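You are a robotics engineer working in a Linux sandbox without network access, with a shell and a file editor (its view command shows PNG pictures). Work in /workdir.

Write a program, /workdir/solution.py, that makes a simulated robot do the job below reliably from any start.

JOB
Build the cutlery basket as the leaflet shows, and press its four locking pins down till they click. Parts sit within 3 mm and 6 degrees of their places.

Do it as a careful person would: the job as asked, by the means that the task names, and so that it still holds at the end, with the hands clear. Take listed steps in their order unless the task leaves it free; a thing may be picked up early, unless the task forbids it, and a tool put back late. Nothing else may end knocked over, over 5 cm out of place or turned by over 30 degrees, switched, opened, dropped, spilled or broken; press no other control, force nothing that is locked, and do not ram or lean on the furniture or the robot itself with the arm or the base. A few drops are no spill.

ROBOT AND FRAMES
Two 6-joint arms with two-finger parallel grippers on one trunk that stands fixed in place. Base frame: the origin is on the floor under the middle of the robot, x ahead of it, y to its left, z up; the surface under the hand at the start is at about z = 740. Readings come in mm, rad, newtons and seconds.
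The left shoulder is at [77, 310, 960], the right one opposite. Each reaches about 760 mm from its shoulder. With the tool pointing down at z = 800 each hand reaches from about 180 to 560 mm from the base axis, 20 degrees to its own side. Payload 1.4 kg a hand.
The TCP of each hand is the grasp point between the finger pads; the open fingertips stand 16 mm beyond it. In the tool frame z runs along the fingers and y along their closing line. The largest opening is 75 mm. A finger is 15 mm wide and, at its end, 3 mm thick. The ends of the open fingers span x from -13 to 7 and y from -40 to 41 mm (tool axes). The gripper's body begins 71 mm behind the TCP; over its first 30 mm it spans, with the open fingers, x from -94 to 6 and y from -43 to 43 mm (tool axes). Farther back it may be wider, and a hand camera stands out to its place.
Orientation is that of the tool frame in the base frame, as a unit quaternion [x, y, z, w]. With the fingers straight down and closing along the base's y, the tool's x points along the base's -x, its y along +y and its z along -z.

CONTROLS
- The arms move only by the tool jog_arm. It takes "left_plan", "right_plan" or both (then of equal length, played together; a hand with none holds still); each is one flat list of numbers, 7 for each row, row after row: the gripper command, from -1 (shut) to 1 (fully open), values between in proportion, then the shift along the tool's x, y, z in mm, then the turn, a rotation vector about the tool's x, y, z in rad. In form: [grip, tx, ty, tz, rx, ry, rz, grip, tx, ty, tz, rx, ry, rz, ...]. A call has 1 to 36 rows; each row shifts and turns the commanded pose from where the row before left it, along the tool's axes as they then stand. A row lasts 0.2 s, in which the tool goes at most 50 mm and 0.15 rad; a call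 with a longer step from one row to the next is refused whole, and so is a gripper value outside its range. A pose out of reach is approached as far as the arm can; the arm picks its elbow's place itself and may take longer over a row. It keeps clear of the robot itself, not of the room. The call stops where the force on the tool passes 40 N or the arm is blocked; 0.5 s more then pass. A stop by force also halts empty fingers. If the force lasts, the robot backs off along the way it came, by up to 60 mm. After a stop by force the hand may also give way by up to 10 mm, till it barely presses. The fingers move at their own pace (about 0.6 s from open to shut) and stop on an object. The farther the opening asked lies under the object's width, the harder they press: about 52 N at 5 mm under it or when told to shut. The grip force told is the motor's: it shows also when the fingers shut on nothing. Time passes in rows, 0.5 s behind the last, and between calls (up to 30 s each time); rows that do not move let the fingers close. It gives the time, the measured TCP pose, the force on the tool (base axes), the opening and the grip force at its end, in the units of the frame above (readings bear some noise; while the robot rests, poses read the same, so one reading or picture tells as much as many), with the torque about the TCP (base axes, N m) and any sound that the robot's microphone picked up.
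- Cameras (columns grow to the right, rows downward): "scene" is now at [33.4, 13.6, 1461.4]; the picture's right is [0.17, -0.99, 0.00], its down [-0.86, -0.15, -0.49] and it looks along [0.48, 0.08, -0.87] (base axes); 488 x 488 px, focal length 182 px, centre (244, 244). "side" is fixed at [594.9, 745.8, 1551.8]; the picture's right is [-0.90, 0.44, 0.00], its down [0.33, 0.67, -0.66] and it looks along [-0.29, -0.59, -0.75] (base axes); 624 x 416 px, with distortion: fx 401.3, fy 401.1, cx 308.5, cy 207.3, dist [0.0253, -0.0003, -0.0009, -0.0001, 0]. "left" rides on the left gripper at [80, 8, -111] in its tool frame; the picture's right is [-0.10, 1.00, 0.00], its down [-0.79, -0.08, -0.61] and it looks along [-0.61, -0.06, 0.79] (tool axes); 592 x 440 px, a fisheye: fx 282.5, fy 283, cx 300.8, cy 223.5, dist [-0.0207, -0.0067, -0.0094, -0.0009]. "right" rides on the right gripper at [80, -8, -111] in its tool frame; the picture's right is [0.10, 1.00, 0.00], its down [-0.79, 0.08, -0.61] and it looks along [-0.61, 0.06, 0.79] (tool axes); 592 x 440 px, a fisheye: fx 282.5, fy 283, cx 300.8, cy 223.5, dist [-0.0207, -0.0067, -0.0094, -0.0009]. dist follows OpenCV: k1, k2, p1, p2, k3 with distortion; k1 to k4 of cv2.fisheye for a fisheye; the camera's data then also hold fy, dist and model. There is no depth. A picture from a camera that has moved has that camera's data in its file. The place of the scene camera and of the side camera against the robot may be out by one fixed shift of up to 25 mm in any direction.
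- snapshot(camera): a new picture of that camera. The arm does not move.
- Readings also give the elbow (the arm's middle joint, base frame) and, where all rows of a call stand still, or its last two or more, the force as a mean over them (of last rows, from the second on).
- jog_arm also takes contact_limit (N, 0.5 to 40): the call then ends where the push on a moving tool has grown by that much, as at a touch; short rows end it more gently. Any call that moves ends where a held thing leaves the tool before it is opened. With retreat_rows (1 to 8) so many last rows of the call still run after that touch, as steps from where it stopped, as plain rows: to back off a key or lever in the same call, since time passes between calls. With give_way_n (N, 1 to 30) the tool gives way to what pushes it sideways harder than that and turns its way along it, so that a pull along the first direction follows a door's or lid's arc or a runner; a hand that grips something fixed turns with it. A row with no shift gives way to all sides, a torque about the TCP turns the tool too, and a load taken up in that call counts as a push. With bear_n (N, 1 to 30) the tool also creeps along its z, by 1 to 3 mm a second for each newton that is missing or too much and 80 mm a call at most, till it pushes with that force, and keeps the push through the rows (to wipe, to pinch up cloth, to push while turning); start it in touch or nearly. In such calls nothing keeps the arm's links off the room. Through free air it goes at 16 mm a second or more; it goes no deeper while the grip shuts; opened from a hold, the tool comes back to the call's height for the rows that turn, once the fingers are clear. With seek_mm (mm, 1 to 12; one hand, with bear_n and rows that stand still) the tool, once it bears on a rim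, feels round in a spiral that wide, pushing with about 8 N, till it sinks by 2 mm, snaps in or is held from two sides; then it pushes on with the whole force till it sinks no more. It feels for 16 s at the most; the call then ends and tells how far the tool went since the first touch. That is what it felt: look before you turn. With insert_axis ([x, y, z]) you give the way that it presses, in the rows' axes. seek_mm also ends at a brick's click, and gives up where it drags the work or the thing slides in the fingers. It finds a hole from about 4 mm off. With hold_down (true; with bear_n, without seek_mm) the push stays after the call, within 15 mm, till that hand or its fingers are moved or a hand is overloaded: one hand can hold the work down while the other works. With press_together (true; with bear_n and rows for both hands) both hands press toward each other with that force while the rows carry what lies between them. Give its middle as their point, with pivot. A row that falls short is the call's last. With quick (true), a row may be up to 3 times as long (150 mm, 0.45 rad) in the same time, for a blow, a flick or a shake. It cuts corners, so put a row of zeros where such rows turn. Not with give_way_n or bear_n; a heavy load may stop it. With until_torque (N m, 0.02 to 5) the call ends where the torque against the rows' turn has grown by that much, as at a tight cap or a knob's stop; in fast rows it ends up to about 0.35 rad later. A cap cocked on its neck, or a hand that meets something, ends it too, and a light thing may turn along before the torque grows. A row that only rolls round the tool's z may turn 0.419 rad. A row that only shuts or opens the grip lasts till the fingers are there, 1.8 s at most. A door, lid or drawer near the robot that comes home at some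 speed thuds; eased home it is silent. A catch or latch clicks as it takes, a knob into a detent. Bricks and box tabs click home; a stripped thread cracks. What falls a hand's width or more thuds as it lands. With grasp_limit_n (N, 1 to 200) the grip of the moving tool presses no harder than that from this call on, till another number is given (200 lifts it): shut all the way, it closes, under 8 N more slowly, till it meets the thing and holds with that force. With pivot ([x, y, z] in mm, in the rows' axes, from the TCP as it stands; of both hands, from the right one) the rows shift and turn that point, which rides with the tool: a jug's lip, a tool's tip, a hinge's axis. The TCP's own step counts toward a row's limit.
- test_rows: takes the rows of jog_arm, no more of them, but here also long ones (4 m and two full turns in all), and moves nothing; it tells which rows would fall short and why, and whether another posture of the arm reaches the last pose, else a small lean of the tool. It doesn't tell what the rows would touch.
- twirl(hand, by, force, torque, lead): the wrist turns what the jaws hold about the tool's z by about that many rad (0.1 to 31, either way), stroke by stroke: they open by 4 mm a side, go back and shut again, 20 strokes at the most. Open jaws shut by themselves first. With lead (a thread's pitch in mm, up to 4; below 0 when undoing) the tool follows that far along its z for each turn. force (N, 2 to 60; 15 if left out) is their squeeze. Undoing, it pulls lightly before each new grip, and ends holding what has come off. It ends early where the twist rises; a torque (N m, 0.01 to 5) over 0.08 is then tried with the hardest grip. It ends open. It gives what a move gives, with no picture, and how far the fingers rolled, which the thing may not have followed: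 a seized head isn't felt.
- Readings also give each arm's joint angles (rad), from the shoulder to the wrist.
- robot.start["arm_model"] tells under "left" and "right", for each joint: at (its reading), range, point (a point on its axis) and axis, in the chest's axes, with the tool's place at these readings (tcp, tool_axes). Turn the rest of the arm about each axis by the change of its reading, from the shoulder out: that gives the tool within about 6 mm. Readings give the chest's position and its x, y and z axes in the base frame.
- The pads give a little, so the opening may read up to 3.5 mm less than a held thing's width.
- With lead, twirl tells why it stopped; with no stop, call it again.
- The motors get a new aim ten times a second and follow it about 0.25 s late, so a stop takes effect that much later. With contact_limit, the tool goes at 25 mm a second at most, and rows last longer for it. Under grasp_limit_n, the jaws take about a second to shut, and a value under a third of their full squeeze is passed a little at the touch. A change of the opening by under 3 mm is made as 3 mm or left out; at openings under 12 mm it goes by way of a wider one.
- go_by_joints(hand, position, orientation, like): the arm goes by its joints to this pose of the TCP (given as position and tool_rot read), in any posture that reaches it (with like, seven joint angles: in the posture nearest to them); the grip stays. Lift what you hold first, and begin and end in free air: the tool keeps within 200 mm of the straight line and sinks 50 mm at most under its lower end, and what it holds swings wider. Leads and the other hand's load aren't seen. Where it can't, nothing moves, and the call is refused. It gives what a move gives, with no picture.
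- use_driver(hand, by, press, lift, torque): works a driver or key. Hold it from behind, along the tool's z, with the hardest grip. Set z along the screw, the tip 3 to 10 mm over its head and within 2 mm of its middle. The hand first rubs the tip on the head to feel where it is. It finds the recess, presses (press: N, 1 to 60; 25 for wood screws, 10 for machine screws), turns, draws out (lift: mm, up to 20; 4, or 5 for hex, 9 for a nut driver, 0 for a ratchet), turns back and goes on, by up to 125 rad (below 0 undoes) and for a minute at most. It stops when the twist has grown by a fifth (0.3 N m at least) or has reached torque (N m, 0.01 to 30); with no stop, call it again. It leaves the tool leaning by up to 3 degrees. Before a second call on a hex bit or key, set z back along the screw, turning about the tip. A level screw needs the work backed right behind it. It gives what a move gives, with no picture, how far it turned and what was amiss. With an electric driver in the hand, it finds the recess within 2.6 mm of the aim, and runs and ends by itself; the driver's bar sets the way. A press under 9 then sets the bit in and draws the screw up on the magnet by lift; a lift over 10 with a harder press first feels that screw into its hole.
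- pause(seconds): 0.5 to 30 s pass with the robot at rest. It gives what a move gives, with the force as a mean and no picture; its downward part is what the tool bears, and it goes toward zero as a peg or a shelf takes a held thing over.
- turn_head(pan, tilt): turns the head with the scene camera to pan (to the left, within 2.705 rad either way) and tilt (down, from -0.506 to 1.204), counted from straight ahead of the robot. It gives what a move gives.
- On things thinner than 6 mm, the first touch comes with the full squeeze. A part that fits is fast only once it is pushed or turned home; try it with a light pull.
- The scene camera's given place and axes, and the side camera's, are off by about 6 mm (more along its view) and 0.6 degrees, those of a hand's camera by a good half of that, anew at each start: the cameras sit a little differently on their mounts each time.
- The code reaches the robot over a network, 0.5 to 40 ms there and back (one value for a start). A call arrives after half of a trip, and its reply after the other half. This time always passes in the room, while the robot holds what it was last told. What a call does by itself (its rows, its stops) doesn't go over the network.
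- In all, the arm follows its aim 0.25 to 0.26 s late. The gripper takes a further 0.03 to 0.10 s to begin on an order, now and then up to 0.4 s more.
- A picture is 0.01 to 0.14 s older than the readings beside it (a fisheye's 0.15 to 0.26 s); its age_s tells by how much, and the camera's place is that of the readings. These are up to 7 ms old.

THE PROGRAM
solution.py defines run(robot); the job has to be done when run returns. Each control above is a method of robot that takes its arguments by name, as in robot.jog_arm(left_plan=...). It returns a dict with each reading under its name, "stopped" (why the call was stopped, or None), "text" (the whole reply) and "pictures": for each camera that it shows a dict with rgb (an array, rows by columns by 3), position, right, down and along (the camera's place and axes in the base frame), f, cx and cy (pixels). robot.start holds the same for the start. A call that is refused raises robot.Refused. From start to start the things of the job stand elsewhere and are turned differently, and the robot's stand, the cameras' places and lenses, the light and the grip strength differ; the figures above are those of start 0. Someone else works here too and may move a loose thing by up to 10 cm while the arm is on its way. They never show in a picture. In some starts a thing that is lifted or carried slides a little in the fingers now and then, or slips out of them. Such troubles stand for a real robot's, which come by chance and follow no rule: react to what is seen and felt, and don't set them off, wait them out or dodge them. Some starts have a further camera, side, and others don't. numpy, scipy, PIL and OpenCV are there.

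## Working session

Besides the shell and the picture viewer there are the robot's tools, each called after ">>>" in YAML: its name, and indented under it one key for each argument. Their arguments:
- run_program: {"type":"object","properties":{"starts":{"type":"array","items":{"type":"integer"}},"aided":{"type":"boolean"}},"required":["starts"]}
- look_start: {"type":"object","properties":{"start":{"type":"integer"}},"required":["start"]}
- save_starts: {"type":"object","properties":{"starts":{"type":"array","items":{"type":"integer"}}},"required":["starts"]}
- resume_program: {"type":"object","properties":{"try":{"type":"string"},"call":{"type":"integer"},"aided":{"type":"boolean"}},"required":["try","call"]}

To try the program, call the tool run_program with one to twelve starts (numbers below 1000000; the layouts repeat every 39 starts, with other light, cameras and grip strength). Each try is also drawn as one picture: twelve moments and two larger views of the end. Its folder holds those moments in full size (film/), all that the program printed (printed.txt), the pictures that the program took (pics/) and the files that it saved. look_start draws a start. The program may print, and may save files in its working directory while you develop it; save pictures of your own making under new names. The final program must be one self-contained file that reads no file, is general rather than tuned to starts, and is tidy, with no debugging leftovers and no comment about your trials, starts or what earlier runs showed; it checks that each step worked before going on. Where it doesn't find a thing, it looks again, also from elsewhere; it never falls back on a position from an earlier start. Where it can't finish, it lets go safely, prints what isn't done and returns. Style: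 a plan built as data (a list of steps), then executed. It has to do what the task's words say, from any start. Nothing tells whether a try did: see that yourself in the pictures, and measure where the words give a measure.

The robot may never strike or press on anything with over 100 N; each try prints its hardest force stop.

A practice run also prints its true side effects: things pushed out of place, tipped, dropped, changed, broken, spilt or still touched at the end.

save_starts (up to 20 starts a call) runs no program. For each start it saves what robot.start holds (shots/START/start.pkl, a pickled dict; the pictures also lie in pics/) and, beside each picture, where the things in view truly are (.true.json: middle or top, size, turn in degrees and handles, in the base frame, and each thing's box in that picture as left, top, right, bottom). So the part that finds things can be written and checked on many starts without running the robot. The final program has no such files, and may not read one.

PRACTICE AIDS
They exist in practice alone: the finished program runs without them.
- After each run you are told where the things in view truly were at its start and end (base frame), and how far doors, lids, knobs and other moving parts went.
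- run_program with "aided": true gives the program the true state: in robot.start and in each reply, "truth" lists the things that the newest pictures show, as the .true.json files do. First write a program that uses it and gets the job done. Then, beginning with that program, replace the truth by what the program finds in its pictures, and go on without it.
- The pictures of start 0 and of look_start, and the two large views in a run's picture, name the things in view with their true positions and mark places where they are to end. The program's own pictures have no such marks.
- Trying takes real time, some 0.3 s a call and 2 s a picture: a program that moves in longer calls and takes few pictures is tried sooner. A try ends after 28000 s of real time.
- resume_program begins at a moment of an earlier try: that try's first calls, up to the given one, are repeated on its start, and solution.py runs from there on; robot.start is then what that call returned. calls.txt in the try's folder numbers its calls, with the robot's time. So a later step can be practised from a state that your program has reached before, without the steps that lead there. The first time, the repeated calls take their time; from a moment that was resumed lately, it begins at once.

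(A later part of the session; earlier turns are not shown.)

```bash
cd /workdir; awk -F'[][|]' '$2>=335 && $2<=560' runs/024_start64/log.txt | cut -c1-250 | head -120
```

```text
[337|162]   push 6 [423.7 -54.4 744.4] F [-1.3  1.3 11.1]
[338|163]   push 0 [424.9 -54.8 746.2] F [ 1.7 -0.7  6.4]
[340|164]   grip 24.0 24.1
[342|166]   v63 r ba:290/0.66 lo:70/0.85(1.9) sh:33/0.31! rel [ 0.3  0.8 -0.7][0.3 0.  1.2] sd [0.5 0.3 0.9]  t-e [-1.8  0.2  0.7] tilt 0
[342|168]   RECON long divider [-6.3  0.1  1.7]
[342|168]   v64/65 l ba:244/0.75(2.3) ra:34/0.77(1.5) lo:93/0.93 rel [ 0.3 -4.9 -1.1][ 0.3 -4.7  2.9] sd [0.5 4.  4.8]  t-e [ 1.5 -0.2  0.2] tilt 0
[342|168] PRESS long divider [420.9 -53.6 745.4] 2.9
[342|168]   stance right [0.0, 0.0, -1.0]
[353|171]   v65/66 r ba:329/0.69(1.1) lo:85/0.86(1.8) rel [ 1.  -1.9  2. ][ 1.  -2.6  6. ] sd [0.4 0.5 1.2]  t-e [ 1.1  0.6 -3. ] tilt 0
[354|172]   grip 0 0.0
[357|173]   run 0 [ 0.4 -0.7  2. ] 
[359|174]   run 0 [-0.7 -0.5 -1.1] 
[362|175]   run 5 [ 0.6  0.5 -0.5] 
[363|176]   push 9 [ 422.  -156.3  822. ] F [0.4 0.3 9.4]
[365|178]   push 9 [ 422.  -156.3  821.5] F [ 0.7  0.  16.4]
[367|180]   push 14 [ 422.3 -156.7  821.1] F [ 0.8 -0.4 18.3]
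[370|182]   push 0 [ 422.2 -156.4  822.6] F [-0.3  0.3  8.3]
[373|184]   grip 40 39.9
[373|185]   v66/67 r ba:325/0.70(1.7) lo:83/0.88 rel [ 1.2 -0.6  1.9][ 1.1 -2.2  6.4] sd [0.5 0.5 1.4]  t-e [ 0.5  0.7 -3.2] tilt 0
[373|185] PRESS long divider [424.8 -54.2 748.8] 6.4
[373|185]   stance right [0.0, 0.0, -1.0]
[373|186]   v67/68 r ba:323/0.70 lo:83/0.89 rel [ 1.3 -0.1  1.7][ 1.3 -1.9  6. ] sd [0.5 0.5 1.4]  t-e [ 0.1  0.8 -2.9] tilt 0
[375|187]   grip 0 0.0
[377|188]   run 0 [ 0.5  1.  -0.2] 
[380|189]   run 5 [ 1.1 -0.3  0.6] 
[381|190]   push 9 [ 422.5 -156.1  821.4] F [ 1.   1.3 10.6]
[383|192]   push 9 [ 422.9 -157.2  820.9] F [ 0.9  0.6 16.2]
[385|194]   push 14 [ 421.5 -155.1  820.1] F [ 1.5  0.8 20.8]
[388|196]   push 0 [ 423.1 -157.8  822.3] F [-2.  -0.2  5.7]
[391|198]   grip 40 39.9
[391|199]   v68/69 r ba:324/0.70(1.8) lo:84/0.91 rel [1.3 0.1 1.8][ 1.3 -1.7  5.7] sd [0.5 0.5 1.5]  t-e [-0.1  0.9 -2.7] tilt 0
[391|199] PRESS long divider [425.1 -54.1 748.4] 5.7
[391|199]   stance right [0.0, 0.0, -1.0]
[391|200]   v69/70 r ba:322/0.71 lo:84/0.91 rel [1.4 0.3 1.6][ 1.3 -1.5  5.5] sd [0.5 0.5 1.5]  t-e [-0.2  0.9 -2.6] tilt 0
[393|201]   grip 0 0.0
[395|202]   run 0 [ 0.6 -0.4 -0.4] 
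[398|203]   run 5 [-0.3 -0.1 -0.3] 
[399|204]   push 9 [ 423.7 -156.1  820.9] F [ 1.7  1.1 14.1]
[401|206]   push 9 [ 423.8 -156.1  821. ] F [ 1.1 -0.2 12.7]
[403|208]   push 14 [ 423.6 -156.   820.4] F [ 1.5  0.1 16.1]
[406|210]   push 0 [ 424.1 -156.1  823.3] F [ 1.8 -0.4  3.2]
[409|212]   grip 40 39.9
[409|213]   v70/71 r ba:322/0.71(1.5) lo:84/0.88(5.1) rel [1.3 0.2 2. ][ 1.3 -1.5  5.6] sd [0.6 0.5 1.8]  t-e [-0.2  0.9 -2.8] tilt 0
[409|213] PRINT Setback: the long divider doesn't go right down
[410|214]   grip 40 39.9
[412|216]   grip 32 32.3
[413|217] PRESS long divider [425.1 -53.9 748.5] 5.6
[413|217]   stance right [0.0, 0.0, -1.0]
[413|218]   v71/72 r ba:322/0.70 lo:84/0.90 rel [1.4 0.3 1.6][ 1.4 -1.6  6. ] sd [0.6 0.5 1.6]  t-e [-0.2  0.9 -2.8] tilt 0
[414|219]   grip 0 0.0
[416|220]   run 0 [ 0.7 -0.6  1.6] 
[419|221]   run 5 [2.3 0.8 0.3] 
[420|222]   push 9 [ 421.2 -156.7  821.2] F [-0.2 -0.7 10. ]
[422|224]   push 9 [ 421.1 -156.9  821. ] F [ 1.8  0.1 16.6]
[424|226]   push 14 [ 420.5 -156.2  820.3] F [ 0.6  0.1 20.4]
[427|228]   push 19 [ 420.8 -157.3  819.4] F [-0.7 -0.9 23.1]
[429|230]   push 0 [ 422.4 -157.5  822.3] F [-0.6  0.1  8.2]
[432|232]   grip 40 39.9
[432|233]   v72/73 r ba:324/0.70 lo:82/0.90(5.5) rel [1.3 0.3 0.8][ 1.3 -1.5  5.1] sd [0.6 0.6 1.8]  t-e [ 0.8  0.8 -2. ] tilt 0
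[432|233] PRESS long divider [425.2 -54.  747.7] 5.1
[432|233]   stance right [0.0, 0.0, -1.0]
[432|234]   v73/74 r ba:322/0.71 lo:83/0.88 rel [1.3 0.4 1.2][ 1.2 -1.3  5.2] sd [0.6 0.5 1.6]  t-e [ 0.6  0.8 -2.2] tilt 0
[434|235]   grip 0 0.0
[436|236]   run 0 [0.3 0.4 2.1] 
[439|237]   run 0 [-0.1 -0.5 -1.4] 
[441|238]   run 5 [ 0.7 -0.6 -0.1] 
[443|239]   push 9 [ 422.7 -155.2  821.1] F [ 1.   0.7 13.5]
[445|241]   push 9 [ 422.7 -155.7  820.9] F [ 2.3  0.5 14.5]
[447|243]   push 14 [ 422.7 -155.4  820. ] F [ 0.1  0.5 19.1]
[449|245]   push 19 [ 422.9 -157.4  819.5] F [ 0.1  0.2 25. ]
[451|247]   push 0 [ 423.2 -155.5  821.8] F [0.9 0.6 8.3]
[455|249]   grip 40 39.9
[455|250]   v74/75 r ba:323/0.70 lo:83/0.89(5.5) rel [1.2 0.3 1.5][ 1.2 -1.3  4.9] sd [0.6 0.6 1.9]  t-e [ 0.6  0.8 -2.2] tilt 0
[455|250] PRESS long divider [425.2 -53.7 747.9] 4.9
[455|250]   stance right [0.0, 0.0, -1.0]
[455|251]   v75/76 r ba:323/0.70 lo:83/0.90 rel [1.3 0.3 1.6][ 1.2 -1.2  5.2] sd [0.6 0.6 1.6]  t-e [ 0.6  0.8 -2.5] tilt 0
[456|252]   grip 0 0.0
[459|253]   run 0 [ 0.2 -1.  -2.1] 
[461|254]   run 0 [0.8 0.6 0.2] 
[464|255]   run 5 [-1.7 -0.1  0.1] 
[465|256]   push 9 [ 424.9 -155.5  821. ] F [ 0.4  0.  11.3]
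[467|258]   push 9 [ 425.  -155.7  821.8] F [1.2 0.1 8.9]
[469|260]   push 14 [ 424.4 -154.8  820.1] F [ 1.3 -0.1 17.1]
[471|262]   push 19 [ 425.1 -157.2  819.2] F [-0.4 -0.1 22.1]
[474|264]   push 0 [ 424.7 -154.8  821.9] F [1.1 0.4 9.4]
[477|266]   grip 40 39.9
[477|267]   v76/77 r ba:321/0.71(1.2) lo:84/0.90(5.4) rel [1.3 0.3 1.7][ 1.3 -1.2  5. ] sd [0.6 0.6 1.9]  t-e [ 0.7  0.9 -2.3] tilt 0
[477|267] PRINT Setback: the long divider doesn't go right down
[478|268]   grip 40 39.9
[480|270]   grip 32 32.3
[480|271] PRESS long divider [425.3 -53.8 748. ] 5.0
[480|271]   stance right [0.0, 0.0, -1.0]
[480|272]   v77/78 r ba:322/0.72(1.1) lo:84/0.91 rel [1.4 0.5 1.8][ 1.4 -1.1  5.4] sd [0.6 0.6 1.6]  t-e [ 0.6  1.  -2.6] tilt 0
[482|273]   grip 0 0.0
[484|274]   run 0 [ 0.9 -1.7  0.7] 
[487|275]   run 0 [0.8 0.6 0.1] 
[489|276]   run 5 [-0.6 -0.2 -0.1] 
[490|277]   push 9 [ 423.4 -155.7  821.5] F [ 0.9 -0.4 11.1]
[492|279]   push 9 [ 424.  -157.1  821. ] F [ 1.5  0.6 15. ]
[495|281]   push 14 [ 423.1 -155.4  820.7] F [ 0.1  0.2 19.9]
[497|283]   push 19 [ 423.9 -157.2  819.9] F [ 0.2  0.9 23.1]
[499|285]   push 24 [ 422.2 -155.3  818.4] F [ 0.4 -0.7 28.5]
[502|287]   push 0 [ 425.5 -157.4  822.3] F [-0.7  0.7  7.9]
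[505|289]   grip 40 39.9
[505|290]   v78/79 r ba:323/0.70(1.4) lo:85/0.90 rel [1.3 0.4 2.1][ 1.3 -0.9  5.1] sd [0.6 0.5 1.6]  t-e [ 0.5  1.  -2.6] tilt 0
[505|290] PRESS long divider [425.4 -53.8 748.2] 5.1
[505|290]   stance right [0.0, 0.0, -1.0]
[505|291]   v79/80 r ba:320/0.70 lo:85/0.91 rel [1.3 0.4 1.9][ 1.3 -0.8  5. ] sd [0.5 0.5 1.6]  t-e [ 0.5  0.9 -2.5] tilt 0
[507|292]   grip 0 0.0
[509|293]   run 0 [-0.7  0.6 -0.3] 
[512|294]   run 5 [-0.4  0.3 -0.4] 
[513|295]   push 9 [ 424.3 -156.2  821. ] F [-0.8 -0.6 11.7]
[515|297]   push 9 [ 424.1 -156.   820.8] F [-0.1 -0.9 13.6]
[517|299]   push 14 [ 424.1 -156.5  820.1] F [ 0.9  0.4 18.4]
[519|301]   push 19 [ 423.3 -155.5  819.5] F [ 0.5 -1.5 22.3]
[521|303]   push 24 [ 422.8 -158.   818.1] F [-0.6  0.2 27.4]
[524|305]   push 0 [ 425.1 -156.   822.2] F [-1.3 -1.2  5.7]
[527|307]   grip 40 39.9
[527|308]   v80/81 r ba:320/0.73(1.6) lo:80/0.91(4.2) rel [1.1 0.5 0.8][ 1.  -0.7  4. ] sd [0.6 0.6 1.9]  t-e [ 0.2  0.7 -1.4] tilt 0
[527|308] TAKE long divider left cost 1.6 at [467.7 169.1 745.4] tool z [0.26, -0.0, -0.97] phi -15 grip [-4.5  0.  59. ] 24.0 q [0.3 0.7 1.7 0.6 1.6 0.4]
```

```bash
cd /workdir; grep -n "def sweep" -A32 src/e_find.py; grep -n "def vantage" -A32 src/g_plan.py; grep -n "def merit" -A8 src/*.py
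```

```text
106:def sweep(world, views, thing, seat, reach):
107-    """Tries a thing at all depths of a seat, or at places round it, and tells whether it is found."""
108-    last, base, trials = thing.pose, thing.base, []
109-    sigmas = doubts(12, 0.2, 0.0005, 0.06) if thing.kind in CARRIERS else doubts(4 + reach / 12, 3, 0.05, 0.04)
110-    heights = [0] if reach else np.arange(-seat.proud, seat.depth + 1, 8)
111-    for shift in combos(*[np.arange(-reach, reach + 1, 26)] * 2, heights):
112-        if norm(shift[:2]) < reach + 15:
113-            world.put(thing, moved(seat.pose, shift), sigmas)
114-            for view in sorted(views, key=lambda view: norm(view.pixels(thing.place) - view.centre))[:1 if reach else 3]:
115-                view.hand.recall(view)
116-                fit = world.match_thing(view, thing, least=1)
117-                pose = nudged(thing.pose, fit.step)
118-                trials.append((merit([fit]) * (not is_twin(thing.shape, pose, world.placed([thing, *world.hands]))), pose))
119-    scores = []
120-    for hint, pose in sorted(trials, key=lambda trial: -trial[0])[:4]:
121-        world.put(thing, pose, sigmas / 3)
122-        scores.append((hint and world.backing(views, [rider for rider in world.family(thing) if rider is thing or not rider.lost]), pose))
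123-    score, pose = max(scores, key=lambda trial: trial[0])
124-    if score > 0.5:
125-        last, base = pose, seat.base if norm(pose[:2, 3] - seat.pose[:2, 3]) < 12 else None
126-    world.put(thing, last, sigmas / 3, base)
127-    return score > 0.5
128-
129-
130-def try_shape(views, shape, pose, sigmas, others):
131-    """Fits a shape to the nearest of some pictures; gives how well they bear it out, and its pose."""
132-    views = sorted((view for view in views if view.sample(view.free, view.pixels(pose[:3, 3])) > 0.5),
133-                   key=lambda view: norm(view.pose[:3, 3] - pose[:3, 3]))[:5]
134-    for shrink in (1, 0.5):
135-        cov = np.diag((shrink * sigmas) ** 2)
136-        for view in views:
137-            fit = view.fit(shape, pose, cov + EDGE_DOUBT * 9, others)
138-            if fit.points >= 12 and fit.support > 0.3:
90:def vantage(arm, target, solids, cargo, distance, steepness=90 * DEG, keep_off=None, wish=None):
91-    """Joint angles at which the hand's camera looks at a place from about this far and this steeply."""
92-    tilts, headings, rolls, spans = combos(np.arange(0, 76, 12) * DEG, np.arange(0, 360, 24) * DEG,
93-                                           np.arange(0, 360, 30) * DEG, np.array([0.85, 1, 1.2, 1.5, 1.9]) * distance).T
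94-    axes = rot(tilts[:, None] * np.stack([np.cos(headings), np.sin(headings), 0 * tilts], -1)) @ rot(rolls[:, None] * Z) @ DOWN[:3, :3]
95-    sights = axes @ SIGHT
96-    eyes = target - spans[:, None] * sights
97-    poses = frame(axes, eyes - axes @ arm.mount[:3, 3])
98-    joints, margins = solve_joints(arm.side, poses)
99-    costs = (awkwardness(joints, margins) + 6 * np.log(spans / distance) ** 2 + 6 * (np.arcsin(-sights[:, 2]) - steepness) ** 2
100-             + 0.3 * norm(joints - arm.joints) + (wish(sights) if wish else 0))
101-
102-    def extra_cost(index):
103-        joints, margin = arm.joints_for(poses[index])
104-        gap = clearance(arm, joints, arm.gap, solids, cargo)
105-        if keep_off:
106-            gap = np.minimum(gap, clearance(arm, joints, arm.gap, keep_off) - 15)
107-        hidden = [solids.hide(eye, (target + 0.25 * (eye - target))[None])[0] for eye in eyes[index]]
108-        return np.where((margin > LEAST_MARGIN) & (gap > 28), 3.0 * np.array(hidden), np.inf)
109-
110-    best, _ = cheapest(costs, extra_cost, 1200)
111-    return None if best is None else arm.joints_for(poses[best])[0]
112-
113-
src/c_view.py:83:def merit(fits):
src/c_view.py-84-    """How well some fits bear out a guess, from 0 to 1; a few edge points prove little."""
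src/c_view.py-85-    return sum(fit.points * fit.support for fit in fits) / (20 + sum(fit.points for fit in fits))
src/c_view.py-86-
src/c_view.py-87-
src/c_view.py-88-class View:
src/c_view.py-89-    """A picture from a hand's fisheye camera."""
src/c_view.py-90-    STEP = 0.5
src/c_view.py-91-
```

```bash
cd /workdir; awk -F'[][|]' '$2>=1400 && $2<=1660' runs/024_start68/log.txt | grep -v "   run " | cut -c1-235 | head -130
```

```text
[1400|744]   v296/300 r ba:155/0.64 pi*:65/0.58 rel [ 2.2 -1.1 84.8] sd [0.3 1.1 0.3] in [25.3 -0.1 89. ] t-e [-0.3 -1.3 -0.4] tilt 2
[1400|745]   v297/301 l ba:232/0.52 pi*:69/0.45(1.2) rel [ 2.4  0.  84.8] sd [0.2 0.6 0.2] in [24.2 -0.1 89.4] t-e [ 0.7 -1.9 -0.3] tilt 2
[1403|747]   v298/302 r ba:154/0.62 pi*:65/0.62 rel [ 1.1  2.  92.7] sd [0.2 0.6 0.3] in [24.1  0.  89.5] t-e [-0.1 -2.5 -0.3] tilt 2
[1403|748]   v299/303 l ba:234/0.53 pi*:69/0.53 rel [ 1.   1.8 92.9] sd [0.2 0.5 0.2] in [24.3  0.  89.3] t-e [ 0.1 -2.3 -0.4] tilt 2
[1406|750]   v300/304 r ba:156/0.64 pi*:65/0.66 rel [ 0.9 -0.5 86.9] sd [0.2 0.5 0.2] in [24.4  0.  89.4] t-e [-0.1 -1.8 -0.4] tilt 3
[1406|751]   v301/305 l ba:234/0.53 pi*:70/0.55 rel [ 0.9 -0.6 87. ] sd [0.2 0.4 0.2] in [24.5  0.  89.3] t-e [-0.  -1.7 -0.5] tilt 3
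[1409|753]   v302/306 r ba:150/0.62 pi*:65/0.64 rel [ 1.3  1.2 89.6] sd [0.2 0.4 0.2] in [24.5  0.1 89.3] t-e [ 0.7 -2.2 -0.2] tilt 3
[1409|754]   v303/307 l ba:233/0.52 pi*:70/0.50 rel [ 1.3  1.1 89.7] sd [0.2 0.4 0.2] in [24.5  0.1 89.3] t-e [ 0.8 -2.1 -0.3] tilt 3
[1414|756]   push 3 [237.3 123.7 869.5] F [0.1 1.2 3.9]
[1414|757]   v304/308 r ba:151/0.62 pi*:65/0.51 rel [ 0.7 -1.3 81.4] sd [0.3 0.9 0.4] in [24.5  0.1 89.5] t-e [ 0.4 -2.3  0.1] tilt 2
[1414|758]   v305/309 l ba:231/0.52 pi*:70/0.58(1.1) rel [ 0.5 -2.2 81.9] sd [0.2 0.5 0.2] in [25.1  0.1 88.9] t-e [ 0.6 -1.7 -0.3] tilt 2
[1416|760]   v306/310 l ba:233/0.53 pi*:72/0.51 rel [ -0.4  -3.9 101.7] sd [0.5 2.2 0.7] in [25.2 -0.  88.8] t-e [ 0.3 -2.1 -1.1] tilt 2
[1419|762]   v307/311 r ba:154/0.62 pi*:65/0.61(1.2) rel [ 1.  -1.8 91.9] sd [0.4 1.5 0.4] in [25.6  0.2 89.1] t-e [ 0.8 -1.8 -0.3] tilt 2
[1419|763]   v308/312 l ba:233/0.52 pi*:69/0.49 rel [ 1. -2. 92.] sd [0.3 1.2 0.2] in [25.7  0.1 88.9] t-e [ 0.9 -1.6 -0.5] tilt 2
[1422|765]   v309/313 r ba:153/0.63 pi*:65/0.55 rel [ 2.7 -0.3 86. ] sd [0.3 1.1 0.3] in [25.7  0.2 89. ] t-e [ 0.2 -1.  -0.5] tilt 2
[1422|766]   v310/314 l ba:233/0.53 pi*:69/0.59(1.4) rel [ 2.5 -1.6 86.1] sd [0.2 0.6 0.2] in [26.9  0.1 88.5] t-e [ 0.4 -0.3 -0.6] tilt 2
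[1427|768]   push 3 [239.2 124.3 868.9] F [0.1 0.4 4.3]
[1427|769]   v311/315 r ba:148/0.63 pi*:65/0.53 rel [ 2.3 -1.  80.6] sd [0.3 0.8 0.5] in [27.6  0.2 88.5] t-e [ 0.8 -0.8 -0.1] tilt 0
[1427|770]   v312/316 l ba:233/0.51 pi*:69/0.52 rel [ 2.3 -1.6 81.1] sd [0.2 0.5 0.3] in [27.9  0.1 87.9] t-e [ 0.9 -0.2 -0.5] tilt 0
[1429|772]   v313/317 l ba:235/0.52 pi*:71/0.53(1.8) rel [ 0.9 -3.  98.7] sd [0.5 2.1 0.8] in [26.8 -0.1 88.2] t-e [ 1.4 -1.5 -1.1] tilt 0
[1432|774]   v314/318 r ba:149/0.60 pi*:65/0.55(1.2) rel [ 0.8  2.8 96.8] sd [0.5 1.7 0.4] in [25.6  0.2 89. ] t-e [ 0.6 -1.3 -0.3] tilt 1
[1432|775]   v315/319 l ba:235/0.52 pi*:73/0.59 rel [ 0.7  2.7 96.8] sd [0.3 1.4 0.3] in [25.7  0.1 88.9] t-e [ 0.7 -1.2 -0.3] tilt 1
[1435|777]   v316/320 r ba:152/0.60 pi*:65/0.56 rel [ 0.6  0.1 86.9] sd [0.3 1.2 0.3] in [25.4  0.3 89.2] t-e [ 0.5 -1.1 -0.3] tilt 2
[1435|778]   v317/321 l ba:234/0.52 pi*:70/0.52(1.1) rel [ 0.5 -0.8 87.1] sd [0.2 0.5 0.2] in [26.2  0.1 88.7] t-e [ 0.7 -0.5 -0.5] tilt 2
[1438|780]   v318/322 r ba:150/0.62 pi*:65/0.58 rel [ 0.9  2.2 90.4] sd [0.2 0.5 0.3] in [26.1  0.2 88.8] t-e [ 0.2 -1.  -0.8] tilt 1
[1438|781]   v319/323 l ba:233/0.51 pi*:70/0.54 rel [ 0.9  2.  90.5] sd [0.2 0.4 0.2] in [26.2  0.2 88.7] t-e [ 1.2 -0.9 -0.9] tilt 1
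[1440|783]   v320/324 r ba:151/0.62 pi*:65/0.55 rel [ 1.2  1.8 88.8] sd [0.2 0.4 0.2] in [26.1  0.2 88.8] t-e [ 0.1 -0.9 -0.2] tilt 1
[1440|784]   v321/325 l ba:230/0.50 pi*:70/0.51 rel [ 1.1  1.4 88.9] sd [0.2 0.4 0.2] in [26.4  0.2 88.6] t-e [ 0.2 -0.6 -0.3] tilt 1
[1443|786]   v322/326 r ba:148/0.62 pi*:65/0.59 rel [ 0.1  1.3 89.4] sd [0.2 0.4 0.2] in [26.4  0.2 88.7] t-e [ 0.9 -0.5 -0.8] tilt 1
[1443|787]   v323/327 l ba:231/0.51 pi*:70/0.51 rel [ 0.1  1.3 89.5] sd [0.2 0.4 0.2] in [26.4  0.2 88.6] t-e [ 0.9 -0.4 -0.9] tilt 1
[1448|789]   push 3 [236.8 124.3 868.7] F [-0.2  1.2  8.5]
[1448|790]   v324/328 r ba:148/0.60 pi*:65/0.53 rel [ 0.5 -0.6 80.4] sd [0.3 0.9 0.4] in [26.5  0.2 88.8] t-e [ 0.7 -1.3  0.2] tilt 1
[1448|791]   v325/329 l ba:231/0.53 pi*:70/0.46(1.1) rel [ 0.7  0.4 80.8] sd [0.2 0.6 0.3] in [25.4  0.2 88.9] t-e [ 0.7 -1.6 -0.2] tilt 1
[1451|793]   v326/330 l ba:231/0.51 pi*:72/0.47(1.2) rel [ -0.1   0.  101.5] sd [0.5 2.4 0.7] in [24.6  0.1 89.1] t-e [ 0.5 -1.9 -0.8] tilt 1
[1453|795]   v327/331 r ba:156/0.62(1.0) pi*:65/0.61(1.2) rel [-0.5 -1.7 86.8] sd [0.5 1.7 0.4] in [25.3  0.2 89.2] t-e [ 0.4 -1.3 -0.1] tilt 3
[1453|796]   v328/332 l ba:231/0.52 pi*:70/0.49 rel [-0.8 -2.3 86.9] sd [0.3 0.9 0.3] in [25.8  0.2 88.9] t-e [ 0.6 -0.9 -0.2] tilt 3
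[1456|798]   v329/333 r ba:156/0.62 pi*:65/0.58 rel [ 0.6 -3.3 86.6] sd [0.3 0.9 0.3] in [25.8  0.3 89. ] t-e [ 0.5 -1.2  0.1] tilt 2
[1456|799]   v330/334 l ba:233/0.51 pi*:70/0.48 rel [ 0.7 -3.6 86.9] sd [0.2 0.8 0.2] in [25.9  0.2 88.8] t-e [ 0.5 -1.  -0.2] tilt 2
[1459|801]   v331/335 r ba:152/0.61 pi*:65/0.57 rel [ 1.2 -0.8 91.2] sd [0.2 0.8 0.2] in [25.8  0.3 88.9] t-e [ 0.9 -1.1 -0.5] tilt 2
[1459|802]   v332/336 l ba:234/0.51 pi*:70/0.54 rel [ 1.3 -0.7 91.2] sd [0.2 0.7 0.2] in [25.7  0.2 89. ] t-e [ 0.9 -1.2 -0.5] tilt 2
[1462|804]   v333/337 r ba:152/0.61 pi*:64/0.56 rel [ 0.7 -0.7 87.6] sd [0.2 0.7 0.2] in [25.6  0.3 89.1] t-e [ 0.6 -1.4  0.1] tilt 2
[1462|805]   v334/338 l ba:235/0.52 pi*:70/0.50 rel [ 0.7 -0.8 87.7] sd [0.2 0.5 0.2] in [25.6  0.3 89. ] t-e [ 0.6 -1.3 -0.1] tilt 2
[1467|807]   push 3 [237.  123.6 868.7] F [ 0.2 -0.2  4.5]
[1467|808]   v335/339 r ba:149/0.62 pi*:65/0.54 rel [ 0.6 -0.8 80.6] sd [0.3 1.  0.4] in [25.7  0.3 89.3] t-e [ 0.7 -1.8  0.1] tilt 1
[1467|809]   v336/340 l ba:236/0.51 pi*:70/0.53(1.4) rel [ 0.3 -1.9 81.1] sd [0.2 0.5 0.3] in [26.5  0.2 88.5] t-e [ 1.  -1.  -0.4] tilt 1
[1469|811]   v337/341 l ba:236/0.52 pi*:71/0.49(2.6) rel [  0.1   0.1 103.8] sd [0.6 2.3 0.8] in [24.6  0.1 88.8] t-e [ 1.3 -3.1 -1.1] tilt 1
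[1472|813]   v338/342 r ba:154/0.62 pi*:65/0.59 rel [ 2.5  2.  90.1] sd [0.5 1.7 0.4] in [24.2  0.3 89.7] t-e [ 0.6 -2.1 -0.4] tilt 3
[1472|814]   v339/343 l ba:234/0.52 pi*:69/0.54 rel [ 2.2  1.3 90.3] sd [0.3 1.  0.3] in [24.8  0.4 89.3] t-e [ 0.8 -1.6 -0.6] tilt 3
[1475|816]   v340/344 r ba:153/0.59 pi*:64/0.58 rel [ 1.8  2.3 87.6] sd [0.3 1.  0.3] in [24.6  0.5 89.5] t-e [ 0.4 -1.3 -0.9] tilt 2
[1475|817]   v341/345 l ba:234/0.51 pi*:70/0.52 rel [ 1.9  2.7 87.8] sd [0.2 0.5 0.2] in [24.2  0.5 89.5] t-e [ 0.4 -1.4 -1. ] tilt 2
[1480|819]   push 3 [238.8 126.7 868.6] F [1.5 2.4 5.2]
[1480|820]   v342/346 r ba:150/0.61 pi*:64/0.52 rel [ 2.5  1.5 80.7] sd [0.3 1.  0.4] in [24.5  0.6 89.6] t-e [ 0.9 -2.3 -0. ] tilt 2
[1480|821]   v343/347 l ba:234/0.51 pi*:70/0.52 rel [ 2.4  1.5 81.1] sd [0.2 0.5 0.2] in [24.4  0.6 89.3] t-e [ 1.  -2.1 -0.4] tilt 2
[1482|823]   v344/348 l ba:232/0.52 pi*:71/0.46(2.3) rel [  1.5   3.  104. ] sd [0.6 2.2 0.8] in [22.6  0.4 89.3] t-e [ 1.1 -3.7 -1.3] tilt 2
[1484|825]   v345/349 r ba:158/0.61(1.1) pi*:64/0.68(1.5) rel [-1.1 -2.2 92.8] sd [0.4 1.6 0.4] in [23.6  0.5 89.7] t-e [ 0.1 -2.5 -0.1] tilt 4
[1484|826]   v346/350 l ba:234/0.50 pi*:70/0.59(1.2) rel [-1.4 -3.2 93. ] sd [0.3 1.3 0.3] in [24.6  0.5 89.3] t-e [ 0.3 -1.9 -0.2] tilt 4
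[1487|828]   v347/351 r ba:153/0.60(1.3) pi*:64/0.63 rel [-0.8 -0.8 87.6] sd [0.3 1.2 0.3] in [24.5  0.5 89.5] t-e [ 0.8 -1.5  0.1] tilt 3
[1487|829]   v348/352 l ba:234/0.52 pi*:70/0.49 rel [-1.  -1.  87.8] sd [0.2 0.7 0.2] in [24.7  0.5 89.3] t-e [ 1.  -1.3 -0.1] tilt 3
[1492|831]   push 3 [236.  124.6 869. ] F [0.6 2.5 4.7]
[1492|832]   v349/353 r ba:152/0.60 pi*:64/0.56 rel [-0.6  0.4 80.5] sd [0.3 1.1 0.4] in [24.6  0.5 89.5] t-e [ 0.  -1.9  0.2] tilt 2
[1492|833]   v350/354 l ba:231/0.52 pi*:70/0.53 rel [-1.2 -2.2 81.2] sd [0.2 0.4 0.2] in [26.9  0.4 88.2] t-e [ 0.5 -0.3 -0.5] tilt 2
[1495|835]   v351/355 l ba:233/0.51 pi*:72/0.64(3.0) rel [ -1.9  -1.2 104.1] sd [0.5 2.1 0.7] in [24.8  0.3 88.1] t-e [ 1.3 -2.7 -1.4] tilt 2
[1497|837]   v352/356 r ba:137/0.59(1.7) pi*:64/0.58(1.2) rel [ 2.  -2.  94.1] sd [0.4 1.5 0.4] in [25.4  0.3 89. ] t-e [ 0.3 -1.  -0.4] tilt 2
[1497|838]   v353/357 l ba:233/0.52 pi*:70/0.48 rel [ 1.9 -2.5 94.2] sd [0.3 1.2 0.2] in [25.9  0.3 88.8] t-e [ 0.4 -0.7 -0.4] tilt 2
[1500|840]   v354/358 r ba:153/0.63 pi*:64/0.55 rel [ 2.3 -3.  86.6] sd [0.3 1.1 0.3] in [26.3  0.4 88.8] t-e [ 0.8 -0.5 -0.9] tilt 2
[1500|841]   v355/359 l ba:233/0.51 pi*:69/0.49 rel [ 2.2 -3.5 86.7] sd [0.2 0.9 0.2] in [26.7  0.3 88.5] t-e [ 0.9 -0.2 -1. ] tilt 2
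[1505|843]   push 3 [238.6 123.2 868.8] F [0.4 0.9 4.9]
[1505|844]   v356/360 r ba:148/0.62 pi*:64/0.52(1.3) rel [ 2.  -2.7 81. ] sd [0.3 0.8 0.5] in [27.9  0.4 88.2] t-e [ 0.3 -0.5 -0.2] tilt 1
[1505|845]   v357/361 l ba:233/0.51 pi*:70/0.51 rel [ 1.9 -3.1 81.4] sd [0.2 0.5 0.3] in [28.1  0.3 87.7] t-e [ 0.4 -0.1 -0.7] tilt 1
[1507|847]   v358/362 l ba:233/0.51 pi*:73/0.54 rel [  1.9  -1.1 100.4] sd [0.4 2.1 0.7] in [25.   0.1 89.1] t-e [ 1.  -1.3 -0.6] tilt 1
[1507|847] PRINT Setback: the pin won't go in
[1509|849]   grip 42 41.7
[1510|850] FIT pin seat [237.8 124.6 798.2] basket
[1516|853]   v359/363 r ba:158/0.62(1.9) pi*:65/0.75(1.3) rel [  1.2  -0.9 112.7] sd [0.6 2.2 0.7] in [24.3  0.4 90.2] t-e [-0.2 -2.5  0. ] tilt 3
[1520|855]   v360/364 r ba:135/0.57(2.0) pi*:65/0.66 rel [-0.8 -1.9 89.4] sd [0.5 1.9 0.6] in [24.5  0.4 90.5] t-e [ 0.6 -2.3  0.4] tilt 4
[1522|857]   v361/365 r ba:153/0.62 pi*:66/0.61(1.3) rel [ 1.9  1.2 88.9] sd [0.4 1.8 0.5] in [23.4  0.6 91.3] t-e [ 0.4 -3.9  0.8] tilt 2
[1528|859]   push 3 [238.  124.7 868.2] F [-0.4  1.9  4.4]
[1528|860]   v362/366 r ba:152/0.59 pi*:66/0.61 rel [ 1.6  0.5 80. ] sd [0.5 1.8 0.6] in [23.1  0.7 92. ] t-e [ 0.  -3.8  1.8] tilt 2
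[1532|863]   v363/367 r ba:157/0.59 pi*:66/0.69 rel [ 2.   0.3 93.7] sd [0.6 2.4 0.7] in [22.4  0.7 92.6] t-e [-0.7 -4.2  2.1] tilt 3
[1537|865]   push 3 [237.5 125.  867.7] F [-0.5  1.7  5.5]
[1537|866]   v364/368 r ba:153/0.59 pi*:66/0.61 rel [ 0.7 -0.3 79.5] sd [0.6 2.2 0.7] in [22.7  0.7 92.6] t-e [-0.4 -4.5  2.3] tilt 2
[1542|869]   v365/369 r ba:158/0.62 pi*:66/0.68(1.1) rel [ 2.3 -0.2 93.9] sd [0.7 2.5 0.8] in [21.6  0.7 93.2] t-e [-0.8 -4.7  1.9] tilt 3
[1547|871]   push 3 [239.8 124.7 867.2] F [-0.7  0.7  3.9]
[1547|872]   v366/370 r ba:156/0.62 pi*:65/0.63 rel [ 3.1 -1.2 79.5] sd [0.6 2.3 0.7] in [22.1  0.6 92.8] t-e [-0.5 -4.9  2.2] tilt 3
[1551|875]   v367/371 r ba:156/0.61 pi*:66/0.69 rel [ 1.3  2.1 92.5] sd [0.6 2.5 0.8] in [21.5  0.7 93. ] t-e [-0.8 -5.5  2.2] tilt 4
[1554|877]   v368/372 r ba:155/0.60 pi*:66/0.71 rel [-0.9  1.1 88.1] sd [0.5 2.  0.6] in [22.   0.7 92.6] t-e [ 0.1 -4.5  1.7] tilt 3
[1556|879]   v369/373 r ba:154/0.63 pi*:67/0.63 rel [ 0.9  1.9 87.7] sd [0.4 1.8 0.5] in [21.8  0.8 92.8] t-e [ 0.  -5.2  2. ] tilt 3
[1562|881]   push 3 [238.  124.5 867.5] F [0.5 2.5 5.3]
[1562|882]   v370/374 r ba:155/0.60 pi*:66/0.63 rel [ 1.7 -1.7 79.5] sd [0.5 1.8 0.6] in [22.5  0.7 92.6] t-e [-0.2 -5.2  2.2] tilt 3
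[1566|885]   v371/375 r ba:157/0.61 pi*:66/0.67 rel [ 0.8 -1.2 93.9] sd [0.6 2.4 0.8] in [21.7  0.7 92.8] t-e [-0.4 -4.7  1.8] tilt 3
[1572|887]   push 3 [237.8 124.1 867.6] F [0.6 1.7 4.1]
[1572|888]   v372/376 r ba:155/0.61 pi*:66/0.63 rel [ 1.5 -2.2 79.7] sd [0.6 2.2 0.7] in [22.4  0.6 92.5] t-e [-0.1 -4.9  2.1] tilt 3
[1576|891]   v373/377 r ba:158/0.62 pi*:66/0.67 rel [ 3.3  0.4 95.2] sd [0.6 2.5 0.8] in [22.3  0.7 92. ] t-e [ 0.2 -4.7  1.6] tilt 3
[1579|893]   v374/378 r ba:153/0.63 pi*:66/0.66 rel [ 3.5  2.5 88. ] sd [0.5 2.1 0.6] in [22.3  0.8 92.3] t-e [-0.2 -4.7  1.7] tilt 3
[1581|895]   v375/379 r ba:156/0.63 pi*:66/0.63 rel [ 2.7  1.3 86.6] sd [0.5 1.9 0.5] in [22.   0.8 92.5] t-e [-0.5 -4.5  1.2] tilt 3
[1584|897]   v376/380 r ba:157/0.62 pi*:66/0.66 rel [ 3.1  3.3 86.9] sd [0.4 1.7 0.5] in [21.8  0.8 92.7] t-e [ 0.1 -4.5  1.9] tilt 3
[1586|899]   v377/381 r ba:156/0.63 pi*:65/0.65 rel [ 2.1  1.6 89.2] sd [0.4 1.6 0.5] in [21.9  0.9 92.6] t-e [-0.1 -5.   1.6] tilt 4
[1592|901]   push 3 [239.3 126.9 867.5] F [0.9 2.4 6.2]
[1592|902]   v378/382 r ba:154/0.61 pi*:66/0.59 rel [ 3.5  2.1 79.6] sd [0.4 1.7 0.5] in [21.6  0.9 92.8] t-e [-0.7 -4.7  2.2] tilt 3
[1596|905]   v379/383 r ba:158/0.60 pi*:65/0.73 rel [-1.   0.3 92.7] sd [0.6 2.2 0.7] in [21.2  1.  92.9] t-e [-0.7 -5.6  2.1] tilt 4
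[1601|907]   push 3 [235.8 124.2 867.5] F [0.7 1.6 4.6]
[1601|908]   v380/384 r ba:155/0.58 pi*:65/0.64 rel [-0.3 -1.8 79.8] sd [0.5 2.1 0.7] in [21.9  0.9 92.5] t-e [-0.4 -5.3  2. ] tilt 3
[1606|911]   v381/385 r ba:161/0.61(1.4) pi*:66/0.70 rel [ 2.4 -2.5 94. ] sd [0.6 2.4 0.8] in [21.2  0.9 92.8] t-e [ 0.  -5.   1.8] tilt 4
[1608|913]   v382/386 r ba:157/0.65 pi*:65/0.63(1.1) rel [ 2.7 -2.1 87.5] sd [0.5 2.1 0.6] in [22.2  0.8 92.3] t-e [-0.7 -4.4  1.3] tilt 4
[1611|915]   v383/387 r ba:158/0.62 pi*:65/0.66 rel [ 2.4 -2.  88.4] sd [0.5 1.9 0.6] in [22.3  0.8 92.1] t-e [-0.1 -4.4  1.4] tilt 3
[1616|917]   push 3 [237.5 121.9 867.9] F [-0.1  1.2  6. ]
[1616|918]   v384/388 r ba:156/0.60 pi*:65/0.62 rel [ 1.4 -4.  80.1] sd [0.5 1.9 0.6] in [23.   0.7 91.9] t-e [-0.1 -4.2  1.7] tilt 3
[1618|919] PRINT Setback: the pin won't go in
[1620|921]   grip 42 41.7
[1621|922] FIT pin seat [237.4 125.3 798.1] basket
[1622|924]   v385/389 r ba:160/0.64(3.7) pi*:66/0.85 rel [  1.7  -2.  114.2] sd [0.5 2.1 0.8] in [23.1  0.6 91.9] t-e [-0.7 -3.1  1.6] tilt 3
[1627|926]   v386/390 l ba:230/0.52(1.6) pi*:65/0.67(3.3) rel [ -0.2  -3.9 115.9] sd [0.5 1.7 0.4] in [24.8  0.4 90. ] t-e [ 1.1 -1.4 -0.1] tilt 4
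[1630|928]   v387/391 r ba:130/0.56(3.1) pi*:65/0.66 rel [-1.4 -0.1 89.7] sd [0.4 1.5 0.4] in [24.2  0.5 90.4] t-e [ 0.3 -2.5  0.1] tilt 3
[1630|929]   v388/392 l ba:235/0.53 pi*:70/0.53(1.1) rel [-1.6 -1.1 90. ] sd [0.3 1.2 0.3] in [25.   0.4 89.8] t-e [ 0.5 -1.8 -0.2] tilt 3
[1633|931]   v389/393 r ba:149/0.62 pi*:64/0.59 rel [ 0.5  0.3 89.1] sd [0.3 1.1 0.3] in [24.8  0.5 90. ] t-e [ 0.6 -1.5 -0.3] tilt 2
[1633|932]   v390/394 l ba:232/0.54 pi*:70/0.41 rel [ 0.4  0.1 89.3] sd [0.2 0.9 0.2] in [25.   0.4 89.8] t-e [ 0.7 -1.4 -0.4] tilt 2
[1636|934]   v391/395 r ba:148/0.61 pi*:64/0.56 rel [ 2.1 -0.5 85.4] sd [0.2 0.8 0.2] in [25.2  0.5 89.8] t-e [ 0.3 -1.9 -0.6] tilt 2
[1636|935]   v392/396 l ba:235/0.52 pi*:70/0.53 rel [ 2.1 -0.2 85.5] sd [0.2 0.5 0.2] in [24.9  0.5 89.8] t-e [ 0.5 -2.  -0.6] tilt 2
[1639|937]   v393/397 r ba:153/0.61 pi*:64/0.58 rel [ 1.7 -0.1 88.5] sd [0.2 0.5 0.2] in [24.8  0.5 89.9] t-e [ 0.6 -2.  -0.7] tilt 2
[1639|938]   v394/398 l ba:235/0.51 pi*:70/0.51 rel [ 1.7 -0.2 88.6] sd [0.2 0.5 0.2] in [24.9  0.5 89.8] t-e [ 0.7 -1.9 -0.8] tilt 2
[1644|940]   push 3 [237.4 124.3 868.8] F [0.9 1.8 5.9]
[1644|941]   v395/399 r ba:150/0.61 pi*:64/0.52 rel [ 1.5 -0.5 80.7] sd [0.3 1.  0.4] in [25.   0.6 90.1] t-e [ 0.1 -2.2  0.1] tilt 2
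[1644|942]   v396/400 l ba:234/0.52 pi*:70/0.54(1.9) rel [ 1.1 -2.  81.3] sd [0.2 0.6 0.3] in [26.2  0.5 89.1] t-e [ 0.4 -1.2 -0.4] tilt 2
[1646|944]   v397/401 l ba:235/0.53 pi*:70/0.54(1.7) rel [-0.1 -3.9 98.5] sd [0.5 2.2 0.7] in [25.4  0.2 88.5] t-e [ 1.4 -1.9 -1.6] tilt 2
[1648|946]   v398/402 r ba:153/0.61(1.1) pi*:64/0.60(1.4) rel [-0.3 -1.1 92.5] sd [0.4 1.4 0.3] in [26.1  0.4 88.7] t-e [ 0.2 -0.2 -0.7] tilt 2
[1648|947]   v399/403 l ba:235/0.54 pi*:70/0.47 rel [-0.2 -0.8 92.2] sd [0.3 1.2 0.2] in [26.   0.4 89. ] t-e [ 0.2 -0.5 -0.4] tilt 2
[1653|949]   push 3 [238.7 123.6 869.2] F [0.9 1.6 5.4]
[1653|950]   v400/404 r ba:149/0.61 pi*:64/0.51(1.6) rel [ 2.  -2.3 81.2] sd [0.3 0.9 0.5] in [27.4  0.4 88.7] t-e [ 0.5 -0.3 -0.4] tilt 1
[1653|951]   v401/405 l ba:234/0.54 pi*:70/0.52 rel [ 1.9 -2.8 81.6] sd [0.2 0.5 0.3] in [27.8  0.4 88.2] t-e [ 0.6  0.1 -0.8] tilt 1
[1656|953]   v402/406 l ba:234/0.53 pi*:73/0.48 rel [ 2.2 -0.7 99.1] sd [0.4 2.  0.7] in [25.3  0.1 89. ] t-e [ 0.7 -0.8 -0.3] tilt 2
```

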